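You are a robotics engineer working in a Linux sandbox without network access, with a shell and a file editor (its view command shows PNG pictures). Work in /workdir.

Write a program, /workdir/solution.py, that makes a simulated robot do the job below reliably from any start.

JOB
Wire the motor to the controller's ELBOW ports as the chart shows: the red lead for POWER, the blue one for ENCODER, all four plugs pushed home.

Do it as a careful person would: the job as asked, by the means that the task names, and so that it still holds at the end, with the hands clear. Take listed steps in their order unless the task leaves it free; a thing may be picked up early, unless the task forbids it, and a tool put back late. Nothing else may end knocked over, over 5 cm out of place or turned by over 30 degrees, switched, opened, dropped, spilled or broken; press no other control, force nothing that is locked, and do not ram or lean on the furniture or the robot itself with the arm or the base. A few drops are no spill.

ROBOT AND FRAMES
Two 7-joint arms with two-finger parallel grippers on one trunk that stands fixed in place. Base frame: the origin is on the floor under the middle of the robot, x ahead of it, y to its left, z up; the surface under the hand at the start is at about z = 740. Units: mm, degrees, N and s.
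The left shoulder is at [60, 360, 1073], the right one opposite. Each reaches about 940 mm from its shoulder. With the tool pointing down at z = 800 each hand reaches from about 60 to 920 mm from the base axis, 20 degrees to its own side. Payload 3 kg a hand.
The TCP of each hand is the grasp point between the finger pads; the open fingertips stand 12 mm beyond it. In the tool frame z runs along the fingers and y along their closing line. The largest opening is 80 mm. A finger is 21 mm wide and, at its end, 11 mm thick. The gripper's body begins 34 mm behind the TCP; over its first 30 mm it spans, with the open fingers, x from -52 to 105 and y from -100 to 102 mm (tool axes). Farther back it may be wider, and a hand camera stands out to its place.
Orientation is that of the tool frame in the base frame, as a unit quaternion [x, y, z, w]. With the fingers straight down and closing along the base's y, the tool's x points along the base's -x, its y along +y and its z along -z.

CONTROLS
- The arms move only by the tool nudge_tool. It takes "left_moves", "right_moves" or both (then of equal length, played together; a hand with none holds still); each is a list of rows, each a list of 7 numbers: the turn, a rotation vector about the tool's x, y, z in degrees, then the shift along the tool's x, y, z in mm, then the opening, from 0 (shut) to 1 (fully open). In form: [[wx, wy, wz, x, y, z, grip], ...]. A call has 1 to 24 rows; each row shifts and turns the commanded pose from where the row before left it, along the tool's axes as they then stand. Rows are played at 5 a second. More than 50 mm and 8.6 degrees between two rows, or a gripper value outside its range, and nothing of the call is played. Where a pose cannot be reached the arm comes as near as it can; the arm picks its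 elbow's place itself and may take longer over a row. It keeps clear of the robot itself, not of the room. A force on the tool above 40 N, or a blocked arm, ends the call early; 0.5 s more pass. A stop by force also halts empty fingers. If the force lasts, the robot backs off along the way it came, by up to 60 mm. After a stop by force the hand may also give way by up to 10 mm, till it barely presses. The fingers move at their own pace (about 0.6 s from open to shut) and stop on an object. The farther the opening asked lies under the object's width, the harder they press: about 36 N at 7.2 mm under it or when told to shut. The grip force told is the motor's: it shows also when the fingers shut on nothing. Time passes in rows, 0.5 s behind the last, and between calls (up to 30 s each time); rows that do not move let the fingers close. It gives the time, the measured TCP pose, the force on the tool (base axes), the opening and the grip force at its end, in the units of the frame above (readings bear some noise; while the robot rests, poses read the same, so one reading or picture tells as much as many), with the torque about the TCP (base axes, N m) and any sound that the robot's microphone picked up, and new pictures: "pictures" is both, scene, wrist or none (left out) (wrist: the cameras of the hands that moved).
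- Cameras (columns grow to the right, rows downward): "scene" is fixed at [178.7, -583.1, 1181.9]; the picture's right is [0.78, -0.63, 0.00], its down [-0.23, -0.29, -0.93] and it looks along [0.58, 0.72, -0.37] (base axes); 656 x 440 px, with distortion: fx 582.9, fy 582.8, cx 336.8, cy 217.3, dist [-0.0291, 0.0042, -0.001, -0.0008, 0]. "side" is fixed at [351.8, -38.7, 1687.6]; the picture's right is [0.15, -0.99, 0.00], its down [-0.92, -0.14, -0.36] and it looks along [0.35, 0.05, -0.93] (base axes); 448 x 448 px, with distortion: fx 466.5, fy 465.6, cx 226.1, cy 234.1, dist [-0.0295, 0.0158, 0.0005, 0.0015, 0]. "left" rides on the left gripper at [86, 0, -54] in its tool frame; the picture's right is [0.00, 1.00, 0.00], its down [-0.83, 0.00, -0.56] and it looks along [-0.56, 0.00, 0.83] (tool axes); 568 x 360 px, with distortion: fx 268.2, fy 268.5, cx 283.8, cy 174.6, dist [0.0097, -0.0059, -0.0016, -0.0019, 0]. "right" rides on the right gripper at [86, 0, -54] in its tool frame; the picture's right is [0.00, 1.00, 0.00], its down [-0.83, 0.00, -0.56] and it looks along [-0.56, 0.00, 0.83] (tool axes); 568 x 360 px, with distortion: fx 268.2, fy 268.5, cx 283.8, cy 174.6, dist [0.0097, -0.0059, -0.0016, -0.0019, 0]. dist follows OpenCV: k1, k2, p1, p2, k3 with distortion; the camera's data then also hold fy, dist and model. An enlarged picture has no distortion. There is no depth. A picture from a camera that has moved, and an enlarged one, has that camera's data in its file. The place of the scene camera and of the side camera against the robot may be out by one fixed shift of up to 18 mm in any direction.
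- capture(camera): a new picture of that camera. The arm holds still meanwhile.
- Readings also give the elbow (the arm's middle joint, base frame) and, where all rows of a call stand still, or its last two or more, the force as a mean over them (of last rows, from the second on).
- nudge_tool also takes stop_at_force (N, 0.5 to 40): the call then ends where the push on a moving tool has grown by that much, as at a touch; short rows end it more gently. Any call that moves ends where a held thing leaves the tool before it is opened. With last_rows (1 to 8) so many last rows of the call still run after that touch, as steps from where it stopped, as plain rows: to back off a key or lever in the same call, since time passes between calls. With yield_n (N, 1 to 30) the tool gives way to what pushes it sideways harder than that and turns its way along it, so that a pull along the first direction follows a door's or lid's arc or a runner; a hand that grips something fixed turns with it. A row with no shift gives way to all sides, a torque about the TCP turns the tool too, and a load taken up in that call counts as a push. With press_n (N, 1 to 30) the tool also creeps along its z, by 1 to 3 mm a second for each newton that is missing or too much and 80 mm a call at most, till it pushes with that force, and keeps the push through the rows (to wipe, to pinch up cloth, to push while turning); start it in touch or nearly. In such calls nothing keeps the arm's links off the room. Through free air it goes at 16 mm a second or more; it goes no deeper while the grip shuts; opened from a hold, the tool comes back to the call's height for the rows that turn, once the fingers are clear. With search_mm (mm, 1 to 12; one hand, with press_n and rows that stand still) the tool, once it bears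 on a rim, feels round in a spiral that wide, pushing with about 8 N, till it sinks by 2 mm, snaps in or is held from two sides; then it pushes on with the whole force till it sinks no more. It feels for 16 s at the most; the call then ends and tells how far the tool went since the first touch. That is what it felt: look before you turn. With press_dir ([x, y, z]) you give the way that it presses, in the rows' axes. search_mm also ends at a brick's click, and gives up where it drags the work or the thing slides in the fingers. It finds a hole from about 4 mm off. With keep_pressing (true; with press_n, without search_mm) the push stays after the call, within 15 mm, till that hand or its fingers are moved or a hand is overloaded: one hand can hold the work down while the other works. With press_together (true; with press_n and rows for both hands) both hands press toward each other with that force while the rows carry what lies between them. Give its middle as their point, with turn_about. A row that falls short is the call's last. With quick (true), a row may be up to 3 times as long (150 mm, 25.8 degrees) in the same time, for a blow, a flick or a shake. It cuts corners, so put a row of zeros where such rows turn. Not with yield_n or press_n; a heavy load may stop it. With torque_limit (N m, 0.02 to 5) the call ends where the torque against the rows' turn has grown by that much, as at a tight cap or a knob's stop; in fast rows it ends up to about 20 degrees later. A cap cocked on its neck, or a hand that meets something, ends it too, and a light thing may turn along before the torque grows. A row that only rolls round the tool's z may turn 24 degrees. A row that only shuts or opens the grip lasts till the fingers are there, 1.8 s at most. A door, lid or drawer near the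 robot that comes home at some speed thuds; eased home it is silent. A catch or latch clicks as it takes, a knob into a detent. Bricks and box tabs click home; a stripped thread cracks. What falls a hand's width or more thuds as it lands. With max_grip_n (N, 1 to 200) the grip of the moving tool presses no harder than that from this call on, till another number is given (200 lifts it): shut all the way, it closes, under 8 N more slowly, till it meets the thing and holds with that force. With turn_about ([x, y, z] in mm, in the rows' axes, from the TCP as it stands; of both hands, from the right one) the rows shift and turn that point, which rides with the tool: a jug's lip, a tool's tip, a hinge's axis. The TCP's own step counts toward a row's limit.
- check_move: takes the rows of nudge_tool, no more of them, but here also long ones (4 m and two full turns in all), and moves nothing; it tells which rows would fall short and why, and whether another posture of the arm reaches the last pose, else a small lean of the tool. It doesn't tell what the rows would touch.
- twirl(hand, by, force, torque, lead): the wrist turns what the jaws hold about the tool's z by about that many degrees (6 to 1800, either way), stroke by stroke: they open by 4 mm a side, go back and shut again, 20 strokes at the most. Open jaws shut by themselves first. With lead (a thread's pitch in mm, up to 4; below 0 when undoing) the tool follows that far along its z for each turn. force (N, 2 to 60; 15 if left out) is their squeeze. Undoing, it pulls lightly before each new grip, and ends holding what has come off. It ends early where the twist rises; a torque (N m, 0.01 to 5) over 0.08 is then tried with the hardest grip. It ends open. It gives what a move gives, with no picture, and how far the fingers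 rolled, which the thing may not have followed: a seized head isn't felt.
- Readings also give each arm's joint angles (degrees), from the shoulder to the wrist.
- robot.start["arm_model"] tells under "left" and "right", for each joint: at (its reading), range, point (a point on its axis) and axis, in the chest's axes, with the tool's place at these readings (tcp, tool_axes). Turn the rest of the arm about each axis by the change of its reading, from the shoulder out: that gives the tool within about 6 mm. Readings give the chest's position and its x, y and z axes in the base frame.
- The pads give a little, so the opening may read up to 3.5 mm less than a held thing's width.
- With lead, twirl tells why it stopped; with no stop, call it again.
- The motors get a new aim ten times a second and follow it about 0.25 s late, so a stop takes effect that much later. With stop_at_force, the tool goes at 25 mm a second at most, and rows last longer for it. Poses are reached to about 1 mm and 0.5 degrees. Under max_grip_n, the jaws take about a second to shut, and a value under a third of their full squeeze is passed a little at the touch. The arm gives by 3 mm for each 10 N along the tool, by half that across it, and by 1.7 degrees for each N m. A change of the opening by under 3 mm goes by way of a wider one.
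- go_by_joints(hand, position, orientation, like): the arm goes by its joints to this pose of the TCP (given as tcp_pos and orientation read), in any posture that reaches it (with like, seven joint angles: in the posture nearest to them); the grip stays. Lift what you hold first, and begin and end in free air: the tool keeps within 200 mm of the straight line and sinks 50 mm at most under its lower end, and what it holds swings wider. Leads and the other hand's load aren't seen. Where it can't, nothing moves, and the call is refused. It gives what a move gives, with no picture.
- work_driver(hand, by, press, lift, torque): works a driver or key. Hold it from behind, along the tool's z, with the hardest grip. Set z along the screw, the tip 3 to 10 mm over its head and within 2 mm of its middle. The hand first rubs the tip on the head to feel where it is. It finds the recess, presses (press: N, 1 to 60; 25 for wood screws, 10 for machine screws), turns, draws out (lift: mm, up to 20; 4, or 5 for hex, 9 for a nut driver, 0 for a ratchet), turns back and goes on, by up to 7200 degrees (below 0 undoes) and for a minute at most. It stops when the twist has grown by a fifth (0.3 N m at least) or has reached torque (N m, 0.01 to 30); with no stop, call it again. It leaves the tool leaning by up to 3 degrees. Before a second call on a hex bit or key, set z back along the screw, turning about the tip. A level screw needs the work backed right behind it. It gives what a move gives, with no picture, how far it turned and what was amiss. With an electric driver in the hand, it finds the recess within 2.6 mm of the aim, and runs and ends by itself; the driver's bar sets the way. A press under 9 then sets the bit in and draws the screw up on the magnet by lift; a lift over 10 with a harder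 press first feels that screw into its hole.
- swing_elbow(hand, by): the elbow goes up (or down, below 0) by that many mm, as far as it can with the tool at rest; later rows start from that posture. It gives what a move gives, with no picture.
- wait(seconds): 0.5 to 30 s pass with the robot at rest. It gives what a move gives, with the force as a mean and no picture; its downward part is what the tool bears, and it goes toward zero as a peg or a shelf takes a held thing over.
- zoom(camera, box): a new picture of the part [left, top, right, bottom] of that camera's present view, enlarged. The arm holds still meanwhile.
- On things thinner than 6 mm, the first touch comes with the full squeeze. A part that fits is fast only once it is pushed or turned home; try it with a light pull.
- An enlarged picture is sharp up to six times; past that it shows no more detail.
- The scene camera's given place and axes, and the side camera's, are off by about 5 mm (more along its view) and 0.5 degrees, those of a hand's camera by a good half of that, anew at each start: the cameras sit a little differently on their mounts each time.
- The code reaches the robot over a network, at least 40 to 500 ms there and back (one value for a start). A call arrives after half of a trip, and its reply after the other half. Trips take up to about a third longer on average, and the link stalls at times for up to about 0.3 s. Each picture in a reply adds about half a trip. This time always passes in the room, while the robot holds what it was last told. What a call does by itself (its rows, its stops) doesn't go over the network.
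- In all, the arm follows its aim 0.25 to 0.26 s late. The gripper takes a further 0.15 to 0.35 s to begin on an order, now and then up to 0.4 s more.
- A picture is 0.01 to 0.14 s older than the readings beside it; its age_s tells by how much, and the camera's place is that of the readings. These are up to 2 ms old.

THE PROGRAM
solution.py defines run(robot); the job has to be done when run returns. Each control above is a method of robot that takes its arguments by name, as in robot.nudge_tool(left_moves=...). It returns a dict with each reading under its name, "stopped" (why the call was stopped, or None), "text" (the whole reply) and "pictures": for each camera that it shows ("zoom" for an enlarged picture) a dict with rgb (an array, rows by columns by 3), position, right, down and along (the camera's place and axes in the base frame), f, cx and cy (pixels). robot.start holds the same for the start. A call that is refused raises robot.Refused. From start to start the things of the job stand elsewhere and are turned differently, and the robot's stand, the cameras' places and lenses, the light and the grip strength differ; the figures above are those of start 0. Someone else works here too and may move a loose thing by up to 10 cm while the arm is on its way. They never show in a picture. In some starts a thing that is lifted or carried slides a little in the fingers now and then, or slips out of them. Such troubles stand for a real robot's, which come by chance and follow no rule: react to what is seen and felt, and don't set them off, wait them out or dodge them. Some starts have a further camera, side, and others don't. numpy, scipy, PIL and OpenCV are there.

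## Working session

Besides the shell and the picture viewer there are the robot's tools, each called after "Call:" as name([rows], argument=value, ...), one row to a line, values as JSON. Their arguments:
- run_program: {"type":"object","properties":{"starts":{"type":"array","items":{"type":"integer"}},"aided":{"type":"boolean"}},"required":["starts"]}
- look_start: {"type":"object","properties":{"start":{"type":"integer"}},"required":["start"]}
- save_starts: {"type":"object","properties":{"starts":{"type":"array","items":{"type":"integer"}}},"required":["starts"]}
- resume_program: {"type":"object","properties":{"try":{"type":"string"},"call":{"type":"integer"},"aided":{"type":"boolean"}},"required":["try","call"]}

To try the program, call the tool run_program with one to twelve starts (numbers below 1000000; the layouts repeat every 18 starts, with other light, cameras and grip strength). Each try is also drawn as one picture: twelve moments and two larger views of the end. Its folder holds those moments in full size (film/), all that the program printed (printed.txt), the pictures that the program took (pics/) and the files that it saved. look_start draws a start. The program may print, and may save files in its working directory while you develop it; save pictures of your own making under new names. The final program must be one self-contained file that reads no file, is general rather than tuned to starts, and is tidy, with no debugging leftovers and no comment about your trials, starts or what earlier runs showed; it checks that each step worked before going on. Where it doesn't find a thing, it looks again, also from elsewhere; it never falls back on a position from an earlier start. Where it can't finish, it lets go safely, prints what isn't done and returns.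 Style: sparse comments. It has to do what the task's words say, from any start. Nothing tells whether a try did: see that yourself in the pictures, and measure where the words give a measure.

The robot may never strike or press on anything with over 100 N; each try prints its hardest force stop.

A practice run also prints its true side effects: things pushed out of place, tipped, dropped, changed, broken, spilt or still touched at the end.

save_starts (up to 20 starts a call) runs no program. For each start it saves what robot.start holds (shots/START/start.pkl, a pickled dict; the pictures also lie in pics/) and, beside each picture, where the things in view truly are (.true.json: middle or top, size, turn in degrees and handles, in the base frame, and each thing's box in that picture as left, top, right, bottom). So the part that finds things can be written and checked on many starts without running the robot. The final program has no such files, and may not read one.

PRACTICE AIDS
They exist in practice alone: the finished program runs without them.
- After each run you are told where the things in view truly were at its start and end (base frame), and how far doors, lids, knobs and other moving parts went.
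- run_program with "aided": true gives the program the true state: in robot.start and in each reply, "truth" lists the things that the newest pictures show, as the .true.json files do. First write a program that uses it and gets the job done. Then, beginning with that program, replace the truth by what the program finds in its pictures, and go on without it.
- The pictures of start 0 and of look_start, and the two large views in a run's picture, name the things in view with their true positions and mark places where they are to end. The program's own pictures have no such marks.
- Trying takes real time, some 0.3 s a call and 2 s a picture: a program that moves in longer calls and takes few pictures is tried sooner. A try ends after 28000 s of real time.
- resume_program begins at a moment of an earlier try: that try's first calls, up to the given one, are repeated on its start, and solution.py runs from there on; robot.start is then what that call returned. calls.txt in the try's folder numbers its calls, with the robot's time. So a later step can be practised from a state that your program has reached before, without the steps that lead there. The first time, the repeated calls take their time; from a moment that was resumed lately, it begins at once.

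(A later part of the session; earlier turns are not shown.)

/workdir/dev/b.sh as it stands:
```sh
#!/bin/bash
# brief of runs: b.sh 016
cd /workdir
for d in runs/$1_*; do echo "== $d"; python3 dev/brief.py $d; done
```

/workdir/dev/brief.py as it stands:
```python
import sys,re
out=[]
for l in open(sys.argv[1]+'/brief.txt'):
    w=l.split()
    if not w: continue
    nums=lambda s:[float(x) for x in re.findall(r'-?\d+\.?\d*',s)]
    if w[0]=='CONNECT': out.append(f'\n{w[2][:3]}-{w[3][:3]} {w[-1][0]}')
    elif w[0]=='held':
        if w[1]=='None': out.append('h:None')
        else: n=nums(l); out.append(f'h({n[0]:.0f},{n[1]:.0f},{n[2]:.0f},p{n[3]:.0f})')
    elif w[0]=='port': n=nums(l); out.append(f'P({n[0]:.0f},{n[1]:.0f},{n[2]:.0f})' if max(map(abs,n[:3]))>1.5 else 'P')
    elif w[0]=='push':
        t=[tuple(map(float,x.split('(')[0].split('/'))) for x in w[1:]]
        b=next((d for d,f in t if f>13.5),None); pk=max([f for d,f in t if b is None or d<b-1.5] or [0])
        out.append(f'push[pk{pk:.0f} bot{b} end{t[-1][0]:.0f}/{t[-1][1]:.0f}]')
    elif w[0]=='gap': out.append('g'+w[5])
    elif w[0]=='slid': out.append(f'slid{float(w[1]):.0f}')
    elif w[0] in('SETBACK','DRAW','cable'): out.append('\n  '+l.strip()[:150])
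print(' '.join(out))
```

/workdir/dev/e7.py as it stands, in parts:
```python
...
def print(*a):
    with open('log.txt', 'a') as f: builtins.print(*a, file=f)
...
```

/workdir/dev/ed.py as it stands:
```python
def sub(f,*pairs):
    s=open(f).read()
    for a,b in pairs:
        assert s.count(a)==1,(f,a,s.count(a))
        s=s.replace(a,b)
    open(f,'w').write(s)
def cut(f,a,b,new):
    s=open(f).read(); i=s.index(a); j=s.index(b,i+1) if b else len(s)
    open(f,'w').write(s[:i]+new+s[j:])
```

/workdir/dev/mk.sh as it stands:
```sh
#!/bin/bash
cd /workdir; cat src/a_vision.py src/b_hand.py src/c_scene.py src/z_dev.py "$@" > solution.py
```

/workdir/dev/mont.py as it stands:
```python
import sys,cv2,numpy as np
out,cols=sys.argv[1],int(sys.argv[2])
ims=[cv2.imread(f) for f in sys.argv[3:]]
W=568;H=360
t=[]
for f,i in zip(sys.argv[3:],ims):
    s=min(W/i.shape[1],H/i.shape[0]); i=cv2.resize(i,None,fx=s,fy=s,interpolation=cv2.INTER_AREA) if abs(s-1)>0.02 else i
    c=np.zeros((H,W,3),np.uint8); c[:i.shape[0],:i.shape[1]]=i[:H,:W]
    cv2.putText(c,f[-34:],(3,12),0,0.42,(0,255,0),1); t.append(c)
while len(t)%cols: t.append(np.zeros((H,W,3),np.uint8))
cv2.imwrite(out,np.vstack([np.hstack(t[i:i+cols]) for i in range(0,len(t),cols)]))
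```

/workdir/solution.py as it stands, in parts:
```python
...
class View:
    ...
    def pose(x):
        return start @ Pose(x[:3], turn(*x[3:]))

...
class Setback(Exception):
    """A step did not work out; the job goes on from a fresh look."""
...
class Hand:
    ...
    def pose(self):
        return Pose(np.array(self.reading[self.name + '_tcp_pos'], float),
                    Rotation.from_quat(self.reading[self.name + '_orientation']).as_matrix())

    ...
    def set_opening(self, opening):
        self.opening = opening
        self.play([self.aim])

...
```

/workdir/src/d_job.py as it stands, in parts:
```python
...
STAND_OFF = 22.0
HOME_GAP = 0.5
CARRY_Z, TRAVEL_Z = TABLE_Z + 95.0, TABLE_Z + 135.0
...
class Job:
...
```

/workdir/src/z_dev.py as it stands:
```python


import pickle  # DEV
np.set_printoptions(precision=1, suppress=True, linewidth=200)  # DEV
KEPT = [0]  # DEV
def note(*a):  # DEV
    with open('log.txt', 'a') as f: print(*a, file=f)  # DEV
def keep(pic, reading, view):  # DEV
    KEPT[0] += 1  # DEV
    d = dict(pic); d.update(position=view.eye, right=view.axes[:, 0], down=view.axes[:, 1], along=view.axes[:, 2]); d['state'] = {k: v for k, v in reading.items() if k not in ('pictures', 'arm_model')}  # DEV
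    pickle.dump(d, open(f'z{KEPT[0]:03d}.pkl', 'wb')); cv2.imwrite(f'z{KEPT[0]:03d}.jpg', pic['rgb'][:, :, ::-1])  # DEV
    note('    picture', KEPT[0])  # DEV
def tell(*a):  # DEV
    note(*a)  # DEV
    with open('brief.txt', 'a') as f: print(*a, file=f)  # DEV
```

```bash
cd /workdir; dev/b.sh 018; grep 'slide from' runs/018*/brief.txt
```

```text
== runs/018_start1801

mot-ENC r P h(6,0,-8,p-1) push[pk11 bot11.9 end12/24] g-0.26 
con-ENC l P h(7,0,-9,p-0) push[pk12 bot12.4 end16/19] g0.07 
mot-POW r P h(6,0,-8,p-0) push[pk11 bot8.8 end9/24] g-0.14 
con-POW l P h(9,0,-9,p-1) push[pk12 bot10.3 end12/22] g0.33 g0.01 g-0.25 g0.2 g-0.02
== runs/018_start1803
slid81 slid90 
mot-ENC r P h(5,-0,-8,p-1) push[pk11 bot11.2 end13/24] g-0.03 
con-ENC l P h(8,0,-9,p-4) push[pk12 bot12.9 end16/17] g-0.14 
con-POW l P h(8,0,-9,p0) push[pk12 bot9.3 end13/23] g0.19 
mot-POW r P h(5,-0,-8,p0) push[pk12 bot8.1 end8/24] g-0.05 slid71 slid84 g0.18 g0.02 g0.23 g-0.03
== runs/018_start1808
slid45 slid47 slid50 
mot-ENC r P h(6,-0,-8,p-0) push[pk11 bot11.9 end12/22] g-0.23 
con-ENC l P h(8,1,-10,p-8) push[pk11 bot13.5 end16/18] g-0.13 
con-POW l P h(9,1,-9,p-0) push[pk13 botNone end14/12] g0.1 
mot-POW r P h(4,-0,-8,p0) push[pk11 bot8.0 end11/22] g0.03 slid34 slid38 slid43 g-0.15 g-0.17 g0.14 g-0.01
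== runs/018_start1813
slid18 slid27 
con-ENC l P h(9,-0,-10,p-5) push[pk11 bot13.7 end17/15] g-0.13 
mot-ENC r P h(5,-0,-9,p-1) push[pk13 bot10.9 end11/24] g-0.35 
con-POW l P h(7,-0,-9,p-3) push[pk12 bot8.9 end13/19] g0.71 g0.69 push[pk0 bot8.4 end13/16] g0.82 
mot-POW r P h(7,-0,-9,p-0) push[pk11 bot9.3 end9/28] g-0.13 slid11 slid17 slid20 g0.07 g-0.31 g0.79 g-0.13
== runs/018_start1814
slid38 slid44 slid45 
mot-ENC r P h(7,0,-10,p-1) push[pk10 bot12.9 end13/25] g-0.14 
con-ENC l P h(9,-1,-8,p-0) push[pk12 bot14.3 end16/12] g-0.11 
con-POW l P h(8,-1,-10,p-0) push[pk11 bot10.5 end13/17] g0.09 
mot-POW r P h(5,-0,-9,p-0) push[pk12 bot8.3 end8/24] g-0.1 slid30 slid34 slid36 g0.02 g-0.14 g0.29 g-0.05
== runs/018_start1815

con-ENC l P h(7,0,-10,p0) push[pk11 bot12.9 end14/23] g0.04 
mot-ENC r P h(6,-1,-8,p-0) push[pk10 bot11.9 end12/25] g-0.27 
mot-POW r P h(6,-1,-8,p0) push[pk11 bot8.8 end9/24] g0.0 
con-POW l P h(8,0,-8,p-0) push[pk12 bot10.4 end10/24] g0.06 g0.05 g-0.33 g-0.05 g0.12
== runs/018_start1816
slid33 slid44 
mot-ENC r P(-2,-1,0) h(5,-1,-8,p-0) push[pk13 bot10.9 end11/22] g-0.14 
con-ENC l P h(7,1,-9,p-0) push[pk13 bot13.1 end16/14] g-0.05 
con-POW l P h(8,0,-8,p-0) push[pk11 bot9.9 end13/17] g0.2 
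mot-POW r P h(7,-1,-8,p-0) push[pk12 bot8.5 end9/24] g-0.0 slid23 slid38 g0.27 g-0.11 g0.29 g-0.06
== runs/018_start5400
slid30 slid40 
mot-ENC r P h(4,0,-9,p-1) push[pk12 bot10.8 end11/24] g-0.24 
con-ENC l P h(8,-1,-9,p-0) push[pk10 bot13.4 end16/14] g-0.04 
con-POW l P h(7,-1,-9,p0) push[pk12 bot10.0 end14/16] g0.13 
mot-POW r P h(6,0,-9,p-0) push[pk10 bot8.6 end9/22] g0.05 slid24 slid30 slid31 g0.01 g-0.07 g0.09 g-0.03
== runs/018_start5402

mot-ENC r P(2,-0,-0) h(5,0,-9,p0) push[pk10 bot11.4 end11/27] g-0.18 
con-ENC r P h(5,1,-9,p-4) push[pk12 bot11.7 end12/23] g-0.01 
mot-POW r P(2,0,-0) h(7,0,-8,p-1) push[pk12 bot9.0 end9/23] g-0.21 
con-POW l P h(8,-0,-9,p-0) push[pk11 bot10.0 end10/24] g0.07 g0.02 g0.01 g0.04 g-0.06
== runs/018_start5404

mot-ENC r P h(6,0,-9,p-1) push[pk12 bot11.9 end13/24] g-0.11 
con-ENC l P h(6,-2,-9,p1) push[pk13 bot12.3 end13/22] g0.0 
mot-POW r P h(6,0,-9,p-1) push[pk8 bot9.1 end10/25] g-0.1 
con-POW l P h(7,-1,-9,p-0) push[pk12 bot9.1 end13/20] g0.27 g-0.04 g0.02 g0.15 g0.09
== runs/018_start5407
slid77 slid83 
con-ENC l P h(8,0,-10,p-0) push[pk13 bot14.6 end16/13] g-0.11 
mot-ENC r P(2,0,-0) h(8,0,-10,p-1) push[pk10 bot13.5 end14/24] g-0.39 
con-POW l P h(7,-1,-9,p1) push[pk12 bot10.0 end14/14] g0.12 
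mot-POW r P(2,1,-0) h(7,-0,-9,p-0) push[pk9 bot10.5 end11/24] g-0.19 slid64 slid75 g-0.12 g-0.09 g0.18 g-0.18
== runs/018_start5410
slid10 slid21 
mot-ENC r P(2,0,0) h(6,-0,-7,p0) push[pk12 bot11.9 end13/24] g0.16 
con-ENC r P(-2,1,1) h(4,0,-8,p1) push[pk11 bot10.3 end16/18] g0.23 
con-POW l P(-2,0,0) h(7,1,-8,p0) push[pk10 bot8.6 end14/16] g0.35 
mot-POW r P(3,0,0) h(3,-0,-8,p1) push[pk11 bot6.4 end7/23] g0.6 g0.59 push[pk0 bot8.5 end9/22] g0.53 g0.2 g0.11 g0.31 g0.53
runs/018_start1803/brief.txt:slide from [  56. -179.   43.]
runs/018_start1803/brief.txt:slide from [ 56. 179.  43.]
runs/018_start1808/brief.txt:slide from [  56. -179.   43.]
runs/018_start1808/brief.txt:slide from [ 56. 179.  50.]
runs/018_start1813/brief.txt:slide from [  56. -179.   50.]
runs/018_start1813/brief.txt:slide from [ 56. 179.  43.]
runs/018_start1814/brief.txt:slide from [  20. -179.   50.]
runs/018_start1814/brief.txt:slide from [ 56. 179.  43.]
runs/018_start1816/brief.txt:slide from [  32. -179.   50.]
runs/018_start1816/brief.txt:slide from [ 56. 179.  43.]
runs/018_start5400/brief.txt:slide from [  56. -179.   43.]
runs/018_start5400/brief.txt:slide from [ 56. 179.  43.]
runs/018_start5407/brief.txt:slide from [  56. -179.   43.]
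runs/018_start5407/brief.txt:slide from [ 56. 179.  43.]
runs/018_start5410/brief.txt:slide from [  56. -179.   43.]
```

```bash
cd /workdir && cat runs/01[678]_*/log.txt | grep -o 'stopped.*\|[Ss]ound.*' | sed 's/row [0-9]*/row N/' | cut -c1-130 | sort | uniq -c; for s in 1813 5410; do grep -B2 '^gap.*POWER.* 0\.[5-9]' runs/018_start$s/log.txt | grep -v '^--' | paste - - - | cut -c1-170; done; grep -B1 '^gap' runs/018*/log.txt | grep seat | sed 's/.*\[//' | awk '{print $1,$2,$3,$4}' | tr -d ']' | python3 -c "
import sys,numpy as np
a=np.array([[float(x) for x in l.split()] for l in sys.stdin]); print(a.mean(0),a.std(0),np.corrcoef(a.T)[0])"
```

```text
     15 stopped in row N (left hand): the force on the tool changed by as much as was asked; the commanded pose now lies on the row's line
     15 stopped in row N (right hand): the force on the tool changed by as much as was asked; the commanded pose now lies on the row's lin
    picture 75	    seat [0.7 0.1 1.4 1. ] 0.97	gap the controller's POWER port 0.71 [-0.  -0.3  1.1]
    picture 76	    seat [0.7 0.1 1.4 0.8] 0.98	gap the controller's POWER port 0.69 [-0.  -0.4  1. ]
    picture 82	    seat [ 0.8 -0.   1.3  0.4] 0.97	gap the controller's POWER port 0.82 [ 0.2 -0.6  0.8]
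    picture 99	    seat [0.8 0.  1.1 0.8] 0.98	gap the controller's POWER port 0.79 [ 0.1 -0.5  1. ]
    picture 83	    seat [0.3 0.  1.2 2.2] 1.0	gap the controller's POWER port 0.35 [-1.2  1.4  0.5]
    picture 94	    seat [ 0.6  0.1 -0.5  1.8] 1.0	gap the motor's POWER port 0.6 [2.4 0.7 1.3]
    picture 95	    seat [ 0.6  0.1 -0.5  1.6] 1.0	gap the motor's POWER port 0.59 [2.1 1.  1.7]
    picture 103	    seat [ 0.5  0.2 -0.2  1.7] 0.99	gap the motor's POWER port 0.53 [1.9 1.2 1.4]
    picture 106	    seat [0.3 0.1 1.  2. ] 0.99	gap the controller's POWER port 0.31 [-1.   1.   0.7]
    picture 107	    seat [ 0.5  0.2 -0.2  1.6] 1.0	gap the motor's POWER port 0.53 [2.  1.  1.4]
[0.05  0.113 0.206 2.978] [0.23685439 0.10359054 0.57058216 0.93451378] [ 1.         -0.14061044  0.27747998 -0.6139773 ]
```

```bash
cd /workdir && cat > dev/pk.py <<'EOF'
import glob,sys
for d in sorted(glob.glob('/workdir/runs/'+sys.argv[1])):
    o=[]
    for l in open(d+'/brief.txt'):
        w=l.split()
        if w and w[0]=='CONNECT': dev=w[2][:3]; col=w[3]
        if w and w[0]=='push' and dev=='con':
            t=[tuple(map(float,x.split('(')[0].split('/'))) for x in w[1:]]
            o.append(' '.join(f'{f:.0f}' for d_,f in t if d_>(5 if col=='ENCODER' else 2.5)))
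    print(d[-9:],' | '.join(o))
EOF
python3 dev/pk.py '01[78]_*'
```

```text
17_start0 4 4 8 10 12 9 10 12 16 16 16 19 16 | 5 7 10 11 9 9 10 11 15 12 14 16
7_start10 8 10 11 10 9 10 13 20 18 16 17 17 | 3 4 7 8 11 12 9 9 13 18 20 19 20 18
7_start11 5 7 8 10 11 9 8 9 9 15 18 23 | 5 6 10 11 9 8 9 10 15 18 23
7_start17 2 4 6 7 10 11 10 12 10 18 20 21 20 22 | 2 3 5 6 9 10 9 9 9 9 15 18 20 22
17_start2 7 9 10 11 9 8 9 12 20 21 27 | 1 3 3 5 5 8 9 11 8 8 9 12 15 17 22
17_start4 5 8 9 10 8 10 9 12 18 22 24 | 6 5 8 9 10 9 9 9 13 15 20 25
17_start5 3 2 4 8 9 11 10 9 9 12 15 13 15 | 4 6 7 10 11 12 9 9 12 18 19 24
17_start6 3 4 6 6 9 11 10 9 8 14 18 17 15 | 3 4 5 7 9 9 9 9 9 12 12
17_start7 2 5 7 9 11 10 9 10 12 16 14 14 | 6 7 7 11 8 9 9 10 12 18 15 19 15
17_start8 3 4 6 7 10 12 10 8 10 11 15 15 15 | 7 8 10 12 9 9 12 16 12 16 14 13
start1801 4 5 9 8 10 12 9 9 10 13 17 22 19 21 19 | 4 5 6 9 11 12 10 10 11 15 19 20 22
start1803 4 5 8 9 11 12 10 10 10 16 18 17 17 | 4 6 9 9 12 9 9 9 11 16 18 17 23
start1808 3 3 4 8 11 10 9 10 10 15 16 18 | 3 5 7 8 10 13 9 10 13 13 12 12
start1813 3 3 4 6 8 8 11 8 8 9 14 17 18 15 | 6 8 10 12 9 9 11 14 18 18 17 19 19 | 1 3 9 12 15 19 19 16 18 16
start1814 3 5 7 9 11 12 9 9 10 13 15 12 | 5 8 9 9 11 8 9 9 13 14 18 16 17
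start1815 3 5 8 7 10 11 8 9 12 19 20 23 | 3 3 6 7 10 12 8 9 9 14 16 24
start1816 5 3 6 7 7 10 13 10 10 10 12 15 13 14 | 3 7 8 10 11 10 9 9 11 17 19 16 18 17
start5400 0 4 6 9 10 10 10 9 9 11 14 14 | 4 6 9 9 12 9 7 10 15 13 17 16
start5402 6 8 10 12 9 9 11 15 17 23 | 4 4 3 7 8 11 9 9 11 13 19 20 24
start5404 4 6 7 9 10 13 10 9 9 14 17 22 | 5 6 8 10 12 9 8 9 15 20 22 19 20 21 20
start5407 3 4 7 10 10 13 10 10 11 13 13 15 13 | 3 6 10 12 9 8 10 14 16 15 17 14
start5410 10 11 9 8 10 15 17 17 13 18 17 18 | 7 10 9 8 9 8 14 18 20 20 19 16
```

```bash
cd /workdir && python3 - <<'EOF'
import sys; sys.path.insert(0,'/workdir/dev')
from ed import *
sub('/workdir/src/d_job.py',("HOME_GAP = 0.5","HOME_GAP = 0.65"))
EOF
cp solution.py dev/good_018.py
cat > src/y_drop.py <<'EOF'


MOST_STEPS, MOST_SETBACKS = 30, 12
_sp, _pi = Job.sight_port, Job.push_in
_seen = {}
def _drop(hand):
    hand.set_opening(22); hand.set_opening(0)
    raise Setback('TEST drop')
def sight_port(self, hand, port):
    r = _sp(self, hand, port)
    if port not in _seen:
        _seen[port] = np.random.default_rng(int(abs(hand.pose.at[0]) * 10)).integers(2)
        _seen['next'] = _seen[port] == 1
        if _seen[port] == 0: _drop(hand)
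    return r
def push_in(self, hand, home, length):
    if _seen.pop('next', False): _drop(hand)
    return _pi(self, hand, home, length)
Job.sight_port, Job.push_in = sight_port, push_in
EOF
dev/mk.sh src/d_job.py src/y_drop.py
```

```text
(no output)
```

Call:
run_program(starts=[1,2,3,11,12,15])

```text
start 1: the program ran to its end; ended at 576 s after 478 calls; force stops 0; side effects: none; picture: runs/019_start1/film.png
truly, at the start (base frame, mm): red lead middle [585.0, -48.0, 743.0]; red plug middle [647.0, 182.0, 747.0], turned -77.0 degrees; red plug middle [740.0, -228.0, 747.0], turned -77.0 degrees; blue lead middle [593.0, -7.0, 743.0]; blue plug middle [642.0, 113.0, 747.0], turned -77.0 degrees; blue plug middle [690.0, -91.0, 747.0], turned -77.0 degrees; elbow motor middle [845.0, -111.0, 796.0], turned -89.0 degrees; black arm controller middle [833.0, 160.0, 783.0], turned -89.0 degrees
truly, at the end (base frame, mm): red lead middle [640.0, 48.0, 755.0]; red plug middle [756.0, 232.0, 780.0], turned -89.0 degrees; red plug middle [770.0, -138.0, 780.0], turned -88.0 degrees; blue lead middle [683.0, -5.0, 765.0]; blue plug middle [761.0, 84.0, 780.0], turned -89.0 degrees; blue plug middle [771.0, -88.0, 780.0], turned -88.0 degrees
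All four plugs are home.
[TEST drop] [TEST drop] [TEST drop] [TEST drop] 568

start 2: the program ran to its end; ended at 757 s after 556 calls; force stops 0; side effects: none; picture: runs/019_start2/film.png
truly, at the start (base frame, mm): red lead middle [585.0, -58.0, 743.0]; red plug middle [699.0, 146.0, 747.0], turned -92.0 degrees; red plug middle [683.0, -274.0, 747.0], turned -94.0 degrees; blue lead middle [573.0, -80.0, 747.0]; blue plug middle [640.0, 33.0, 748.0], turned -83.0 degrees; blue plug middle [657.0, -174.0, 747.0], turned -81.0 degrees; elbow motor middle [814.0, -273.0, 796.0], turned -96.0 degrees; black arm controller middle [825.0, -25.0, 783.0], turned -85.0 degrees
truly, at the end (base frame, mm): red lead middle [606.0, -116.0, 754.0]; red plug middle [746.0, 43.0, 780.0], turned -85.0 degrees; red plug middle [737.0, -290.0, 780.0], turned -94.0 degrees; blue lead middle [664.0, -169.0, 761.0]; blue plug middle [759.0, -104.0, 780.0], turned -86.0 degrees; blue plug middle [744.0, -241.0, 780.0], turned -95.0 degrees; elbow motor middle [814.0, -273.0, 796.0], turned -96.0 degrees
All four plugs are home.
[TEST drop] [TEST drop] [TEST drop] [TEST drop] 749

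start 3: the program ran to its end; ended at 831 s after 546 calls; force stops 0; side effects: none; picture: runs/019_start3/film.png
truly, at the start (base frame, mm): red lead middle [564.0, -2.0, 743.0]; red plug middle [660.0, 215.0, 747.0], turned -86.0 degrees; red plug middle [690.0, -204.0, 747.0], turned -86.0 degrees; blue lead middle [620.0, -50.0, 743.0]; blue plug middle [657.0, 74.0, 747.0], turned -71.0 degrees; blue plug middle [726.0, -124.0, 747.0], turned -71.0 degrees; black arm controller middle [805.0, 143.0, 783.0], turned -89.0 degrees
truly, at the end (base frame, mm): red lead middle [564.0, -2.0, 743.0]; red plug middle [660.0, 215.0, 747.0], turned -86.0 degrees; red plug middle [690.0, -204.0, 747.0], turned -86.0 degrees; blue lead middle [703.0, 62.0, 756.0]; blue plug middle [688.0, 191.0, 748.0], turned -69.0 degrees; blue plug middle [818.0, -52.0, 780.0], turned -112.0 degrees; black arm controller middle [807.0, 232.0, 783.0], turned -91.0 degrees
Not done: no plug is home in the controller's ENCODER port; no plug is home in the controller's POWER port; no plug is home in the motor's POWER port; the controller is not back in its place. Last setback: the blue lead cannot be gripped where it lies.
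[TEST drop] [the controller's ENCODER port is no longer where it was seen] [the controller's ENCODER port is no longer where it was seen] [the controller's ENCODER port is no longer where it was seen] [the controller's ENCODER port is no longer where it was seen] [the controller's ENCODER port is no longer where it was seen] [TEST drop] [the controller's ENCODER port is no longer where it was seen] [the left hand was stopped: stopped in row 3 (left hand): the force on the tool changed by as much as was asked; the commanded pose now lies on the row's line, as far along as the tool got] [the left hand was stopped: stopped in row 3 (left hand): the force on the tool changed by as much as was asked; the commanded pose now lies on the row's line, as far along as the tool got] [the left hand cannot get to its aim] [the blue lead cannot be gripped where it lies] 831

start 11: the program ran to its end; ended at 610 s after 526 calls; force stops 0; side effects: none; picture: runs/019_start11/film.png
truly, at the start (base frame, mm): red lead middle [595.0, -119.0, 744.0]; red plug middle [649.0, 112.0, 747.0], turned -74.0 degrees; red plug middle [749.0, -295.0, 747.0], turned -77.0 degrees; blue lead middle [586.0, -41.0, 745.0]; blue plug middle [659.0, 59.0, 747.0], turned -95.0 degrees; blue plug middle [666.0, -142.0, 748.0], turned -88.0 degrees; black arm controller middle [846.0, 72.0, 783.0], turned -106.0 degrees
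truly, at the end (base frame, mm): red lead middle [666.0, 2.0, 755.0]; red plug middle [798.0, 162.0, 780.0], turned -106.0 degrees; red plug middle [737.0, -207.0, 780.0], turned -94.0 degrees; blue lead middle [673.0, -56.0, 763.0]; blue plug middle [758.0, 20.0, 780.0], turned -107.0 degrees; blue plug middle [743.0, -157.0, 780.0], turned -94.0 degrees
All four plugs are home.
[TEST drop] [TEST drop] [TEST drop] [TEST drop] 602

start 12: the program ran to its end; ended at 669 s after 567 calls; force stops 0; side effects: none; picture: runs/019_start12/film.png
truly, at the start (base frame, mm): red lead middle [674.0, 20.0, 745.0]; red plug middle [728.0, 237.0, 747.0], turned -89.0 degrees; red plug middle [732.0, -183.0, 747.0], turned -89.0 degrees; blue lead middle [559.0, 65.0, 743.0]; blue plug middle [655.0, 153.0, 747.0], turned -102.0 degrees; blue plug middle [611.0, -53.0, 747.0], turned -102.0 degrees; black arm controller middle [849.0, 158.0, 783.0], turned -86.0 degrees
truly, at the end (base frame, mm): red lead middle [714.0, 32.0, 757.0]; red plug middle [770.0, 226.0, 780.0], turned -86.0 degrees; red plug middle [784.0, -130.0, 780.0], turned -93.0 degrees; blue lead middle [701.0, -2.0, 762.0]; blue plug middle [782.0, 79.0, 780.0], turned -86.0 degrees; blue plug middle [789.0, -80.0, 780.0], turned -93.0 degrees
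All four plugs are home.
[TEST drop] [the left hand cannot get to its aim] [TEST drop] [TEST drop] [TEST drop] 662

start 15: the program ran to its end; ended at 655 s after 530 calls; force stops 0; side effects: none; picture: runs/019_start15/film.png
truly, at the start (base frame, mm): red lead middle [542.0, -2.0, 743.0]; red plug middle [660.0, 205.0, 747.0], turned -92.0 degrees; red plug middle [648.0, -215.0, 747.0], turned -92.0 degrees; blue lead middle [614.0, -20.0, 743.0]; blue plug middle [721.0, 52.0, 747.0], turned -110.0 degrees; blue plug middle [648.0, -145.0, 747.0], turned -110.0 degrees; elbow motor middle [831.0, -146.0, 796.0], turned -91.0 degrees
truly, at the end (base frame, mm): red lead middle [660.0, 30.0, 754.0]; red plug middle [806.0, 192.0, 780.0], turned -99.0 degrees; red plug middle [755.0, -169.0, 780.0], turned -92.0 degrees; blue lead middle [690.0, -27.0, 766.0]; blue plug middle [785.0, 46.0, 780.0], turned -100.0 degrees; blue plug middle [758.0, -120.0, 780.0], turned -91.0 degrees
All four plugs are home.
[TEST drop] [TEST drop] [TEST drop] [TEST drop] 647
```

```bash
cd /workdir; dev/b.sh 019
```

```text
== runs/019_start1

mot-ENC r P h(6,-1,-9,p-0) 
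  SETBACK TEST drop 
mot-ENC r P h(8,-0,-10,p-0) push[pk11 bot13.2 end13/23] g-0.32 
con-ENC l P 
  SETBACK TEST drop 
con-ENC l P h(7,0,-9,p0) push[pk6 bot8.3 end13/24] g-0.05 
mot-POW r P 
  SETBACK TEST drop 
mot-POW r P h(6,-1,-9,p-1) push[pk9 bot8.0 end8/26] g0.14 
con-POW l P(-2,0,0) 
  SETBACK TEST drop 
con-POW l P(-2,1,0) h(7,0,-9,p0) push[pk10 bot9.6 end10/22] g0.08 g-0.02 g-0.14 g0.1 g0.45
== runs/019_start11

mot-ENC r P h(5,-0,-9,p1) 
  SETBACK TEST drop 
mot-ENC r P h(6,-1,-9,p-0) push[pk11 bot12.0 end12/23] g-0.33 
con-ENC l P 
  SETBACK TEST drop 
con-ENC l P(-2,1,0) h(6,1,-10,p-1) push[pk11 bot11.4 end14/28] g0.1 
mot-POW r P h(6,-0,-8,p-1) 
  SETBACK TEST drop 
mot-POW N 
  DRAW red [ 731.7 -206.9  747.2] [ 697.7 -248.7  755. ] -314 [-40.   0.   0.] 
  cable [ 698.  -247.7  754.2] 3.3 [-0.5  0.1 -0.3] 
mot-POW r P h(6,-0,-8,p-0) push[pk11 bot8.8 end9/24] g-0.13 
con-POW l P h(7,1,-9,p-1) 
  SETBACK TEST drop 
con-POW l P h(8,1,-9,p-0) push[pk11 bot10.0 end14/15] g0.17 g0.04 g-0.21 g0.34 g-0.02
== runs/019_start12

con-ENC l P 
  SETBACK TEST drop 
con-ENC N 
  DRAW blue [743.5  84.5 747.2] [669.2 121.4 755. ] -350 [-60.   0.   0.] 
  cable [671.1 121.4 753.3] 3.1 [-0.2  0.8 -0.3] 
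con-ENC l 
  SETBACK the left hand cannot get to its aim 
con-ENC N 
  DRAW blue [687.1 144.5 747.2] [633.4 143.7 755. ] -349 [-45.3 -21.1   0. ] 
  cable [634.1 143.7 754.3] 3.2 [-0.4  0.6  0.1] 
con-ENC l P h(11,0,-10,p-0) push[pk4 bot10.6 end16/21] g-0.11 
mot-ENC r P 
  SETBACK TEST drop 
mot-ENC r P(-2,0,0) h(7,-1,-9,p-0) push[pk11 bot11.8 end12/23] g-0.05 
mot-POW r P h(7,-1,-8,p-0) 
  SETBACK TEST drop 
mot-POW r P h(6,-1,-9,p-1) push[pk11 bot8.8 end9/26] g-0.08 
con-POW l P h(8,-0,-10,p0) 
  SETBACK TEST drop 
con-POW l P h(6,0,-9,p1) push[pk12 bot9.4 end10/23] g0.02 g-0.11 g-0.02 g-0.08 g-0.1
== runs/019_start15

con-ENC l P h(8,0,-9,p-0) 
  SETBACK TEST drop 
con-ENC l P h(10,0,-9,p-0) push[pk13 bot12.5 end16/20] g0.13 
mot-ENC r P 
  SETBACK TEST drop 
mot-ENC r P h(5,-0,-10,p-1) push[pk11 bot11.1 end11/25] g-0.21 
mot-POW r P h(6,-1,-8,p0) 
  SETBACK TEST drop 
mot-POW N 
  DRAW red [ 741.5 -166.3  747.2] [ 702.3 -174.5  755. ] -347 [-30.   0.   0.] 
  cable [ 704.6 -174.8  753.7] 3.0 [-0.4 -0.9 -0.5] 
mot-POW r P h(7,0,-9,p-4) push[pk11 bot9.2 end9/26] g-0.07 
con-POW l P 
  SETBACK TEST drop 
con-POW l P h(8,0,-10,p0) push[pk13 bot10.1 end13/22] g-0.11 g0.07 g-0.26 g-0.15 g0.04
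== runs/019_start2

mot-ENC r P h(6,0,-8,p-0) 
  SETBACK TEST drop 
mot-ENC r P h(6,0,-8,p0) push[pk10 bot12.0 end12/23] g-0.33 
con-ENC r P 
  SETBACK TEST drop 
con-ENC N 
  DRAW blue [736.8 -72.  747.2] [695.1 -50.9 755. ] -15 [-30.   0.   0.] 
  cable [697.9 -50.8 753.3] 3.3 [ 0.5 -0.3 -0.5] 
con-ENC r P h(6,0,-8,p-0) push[pk11 bot10.6 end11/24] g0.0 
mot-POW r P 
  SETBACK TEST drop 
mot-POW r P h(6,-0,-9,p-2) push[pk12 bot8.5 end8/26] g0.12 
con-POW l P 
  SETBACK TEST drop 
con-POW N 
  DRAW red [723.9  55.2 747.2] [678.6  84.5 755. ] -30 [-30.   0.   0.] 
  cable [678.8  84.3 753.4] 2.7 [ 0.4 -0.4 -0.6] 
con-POW l P(-2,-1,0) h(9,-0,-10,p-0) push[pk10 bot10.4 end13/21] g0.03 g-0.07 g-0.05 g0.2 g0.09
== runs/019_start3
slid81 slid89 
mot-ENC r P 
  SETBACK TEST drop 
mot-ENC N 
  DRAW blue [779.  -35.2 747.2] [733.  -82.2 755. ] -340 [-50.   0.   0.] 
  cable [734.2 -80.9 753.5] 3.0 [0.1 0.  0.2] 
mot-ENC r P h(5,1,-10,p-2) push[pk12 bot10.7 end11/23] g0.5 
con-ENC l P(-75,10,11) 
  SETBACK the controller's ENCODER port is no longer where it was seen 
con-ENC l P(-74,10,11) 
  SETBACK the controller's ENCODER port is no longer where it was seen 
con-ENC l P(-75,9,11) 
  SETBACK the controller's ENCODER port is no longer where it was seen 
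con-ENC l P(-75,9,11) 
  SETBACK the controller's ENCODER port is no longer where it was seen 
con-ENC l P(12,-2,-4) 
  SETBACK the controller's ENCODER port is no longer where it was seen 
con-ENC l P(-2,1,1) 
  SETBACK TEST drop 
con-ENC l P(-75,9,11) 
  SETBACK the controller's ENCODER port is no longer where it was seen 
con-ENC N 
  DRAW blue [717.6 160.8 747.2] [681.4 173.4 755. ] -344 [-30.   0.   0.] 
  cable [680.9 173.9 753.4] 3.0 [-0.2 -1.   0.3] 
con-ENC l 
  SETBACK the left hand was stopped: stopped in row 3 (left hand): the force on the tool changed by as much as was asked; the commanded pose now lies on 
con-ENC l 
  SETBACK the left hand was stopped: stopped in row 3 (left hand): the force on the tool changed by as much as was asked; the commanded pose now lies on 
con-ENC l 
  SETBACK the left hand cannot get to its aim 
con-ENC N 
  SETBACK the blue lead cannot be gripped where it lies
```

```bash
cd /workdir && grep -B3 -n '^  port \[-7\|^  port \[12\|^  port \[11' runs/019_start3/log.txt | grep picture | awk '{print $NF}' | tr '\n' ' '; echo; grep -B9 'SETBACK the left hand\|SETBACK the blue lead' runs/019_start3/log.txt | cut -c1-150; grep -B12 'SETBACK the left hand' runs/019_start12/log.txt | cut -c1-150; grep push runs/019_start1/brief.txt | sed -n 2p;  grep push runs/019_start12/brief.txt | sed -n 1p
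```

```text
76 86 96 106 116 136 
CONNECT the controller's ENCODER port left
    734.0 left [679.9 188.  875. ] [ 2.6  1.  -1.6] [ 0.   0.5 -1.4] 31.8 
    736.5 left [679.9 188.  831.4] [0.9 0.8 0.3] [ 0.3 -0.2  0.2] 31.8 
    picture 153
    lying blue [686.7 191.3 747.7] 21 0.8 0.0 0.21
    740.7 left [679.7 188.6 778.4] [ 1.6  0.  -0.6] [-0.1 -0.2  0.9] 31.8 
    picture 154
    lying blue [686.6 191.3 747.5] 21 0.79 0.0 0.16
    743.6 left [679.8 188.7 766.4] [ 1.4 -0.3  2.9] [-0.6 -0.3  0.9] 32.3 stopped in row 3 (left hand): the force on the tool changed by as much as wa
SETBACK the left hand was stopped: stopped in row 3 (left hand): the force on the tool changed by as much as was asked; the commanded pose now lies on
--
CONNECT the controller's ENCODER port left
    763.8 left [679.6 188.2 875. ] [-1.3  0.6  0.2] [-0.4 -0.1  0.5] 32.0 
    766.3 left [679.6 188.2 831.4] [-0.2 -1.3 -0.5] [ 0.3 -0.6  0.4] 32.0 
    picture 162
    lying blue [686.9 191.2 747.5] 21 0.81 0.0 0.21
    770.8 left [679.7 188.5 778.4] [0.4 0.  0.5] [ 0.3 -0.2  0. ] 32.0 
    picture 163
    lying blue [686.7 191.4 747.6] 21 0.8 0.0 0.15
    773.7 left [680.  188.8 766.4] [ 0.2 -0.9  3.3] [ 0.8 -0.3 -0.7] 32.0 stopped in row 3 (left hand): the force on the tool changed by as much as wa
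SETBACK the left hand was stopped: stopped in row 3 (left hand): the force on the tool changed by as much as was asked; the commanded pose now lies on
--
    796.1 left [680.  188.1 831.4] [1.2 0.1 0.4] [ 0.8  0.3 -0.1] 32.4 
    picture 171
    lying blue [686.6 191.3 747.7] 21 0.8 0.0 0.2
    800.4 left [679.6 188.6 778.4] [ 0.8 -0.2  0.2] [-0.1 -0.6  0.1] 32.4 
    picture 172
    lying blue [686.8 191.2 747.8] 21 0.79 0.0 0.15
    803.2 left [680.5 188.8 766.4] [0.2 0.4 3.3] [-1.4 -0.1  5.5] 32.5 
    804.2 left [680.4 188.5 763.8] [0.2 0.5 5.7] [-2.9 -0.1 10.5] 32.4 
    805.2 left [680.3 188.4 761.3] [0.5 0.4 8.1] [-4.3  2.1 15.1] 32.9 
SETBACK the left hand cannot get to its aim
--
    lying blue [690.  191.4 745. ] 21 0.82 0.0 0.22
  blue [687.1 191.  747.2] 21
room 61.3
CONNECT the controller's ENCODER port None
    823.4 right [ 450. -400. 1000.] [ 1.2 -0.8  0. ] [-0.2  0.3 -0.1] 79.9 
    825.9 left [587.1 191.  900. ] [-0.9 -2.8  0. ] [ 0.5 -0.3  0.3] 32.2 
    picture 180
    lying blue [689.2 190.8 745. ] 21 0.83 0.0 0.23
    picture 181
SETBACK the blue lead cannot be gripped where it lies
    lying blue [688.  145.6 747.1] -1 0.82 0.0 0.19
    150.4 left [679.9 145.7 778.4] [ 0.5  0.3 -0.2] [-0.1  0.1  0.3] 32.2 
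    picture 52
    lying blue [688.5 145.5 746.8] -1 0.78 0.0 0.15
    152.6 left [679.7 145.6 766.4] [ 0.8  0.  -0.8] [-0.1 -0.1  0.1] 32.2 
    153.3 left [679.1 145.5 767. ] [ 0.   0.4 -0.5] [0.6 0.2 0.1] 32.2 
    154.6 left [679.1 145.5 758. ] [1.1 0.4 0.8] [0.4 0.  2.7] 32.1 
    155.3 left [678.7 145.3 756.1] [1.6 0.5 2.5] [0.8 1.  6.4] 32.1 
    156.1 left [678.2 145.1 754.4] [2.1 0.7 4.1] [1.5 1.4 6.8] 32.1 
    156.8 left [677.8 144.9 752.7] [2.4 1.  5.6] [3.  1.3 9.7] 32.3 
    157.6 left [677.4 144.6 751.2] [3.  0.9 7.2] [ 1.5  3.  11.9] 31.8 
    158.4 left [676.8 144.6 749.6] [3.6 0.8 8.7] [ 0.8  3.5 14.4] 31.8 
SETBACK the left hand cannot get to its aim
  push -5.3/-0(-0.3,0.1|1,-1) -3.8/1 -2.3/-0 -0.9/0(-0.3,0.3|-0,-0) 0.2/0 1.1/-0 1.7/3(-0.1,-0.4|1,0) 2.1/4 3.3/4 4.1/3(0.3,-0.1|2,0) 5.9/4 6.5/6 7.4/9(0.3,-0.0|4,2) 7.7/10 8.3/14 10.6/10(0.2,-0.1|3,1) 12.0/10 12.4/10 12.4/15(-0.1,-0.2|5,4) 12.5/17 12.5/21 12.9/24(-0.3,-0.2|6,7)
  push -5.2/-0(-0.7,1.1|1,0) -4.1/-0 -2.7/-0 -1.8/-1(0.8,0.7|-1,0) -1.3/0 0.3/0 1.5/-1(-0.3,0.3|-0,0) 2.9/-0 3.8/0 4.6/2(0.1,-0.9|-0,-1) 5.3/4 7.4/3 7.7/4(-0.2,-0.6|0,-2) 8.2/4 9.2/8 9.8/10(-0.1,-0.7|1,1) 10.0/11 10.6/14 13.6/9(0.1,-0.6|2,-1) 14.4/9 14.5/12 14.6/19(-0.2,-0.6|5,4) 14.7/20 16.1/21
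```

```bash
cd /workdir && python3 dev/mont.py v/m.png 3 runs/019_start3/z076.jpg runs/019_start3/z116.jpg runs/019_start3/z153.jpg runs/019_start3/z154.jpg runs/019_start3/z181.jpg runs/019_start12/z052.jpg
```

```text
(no output)
```

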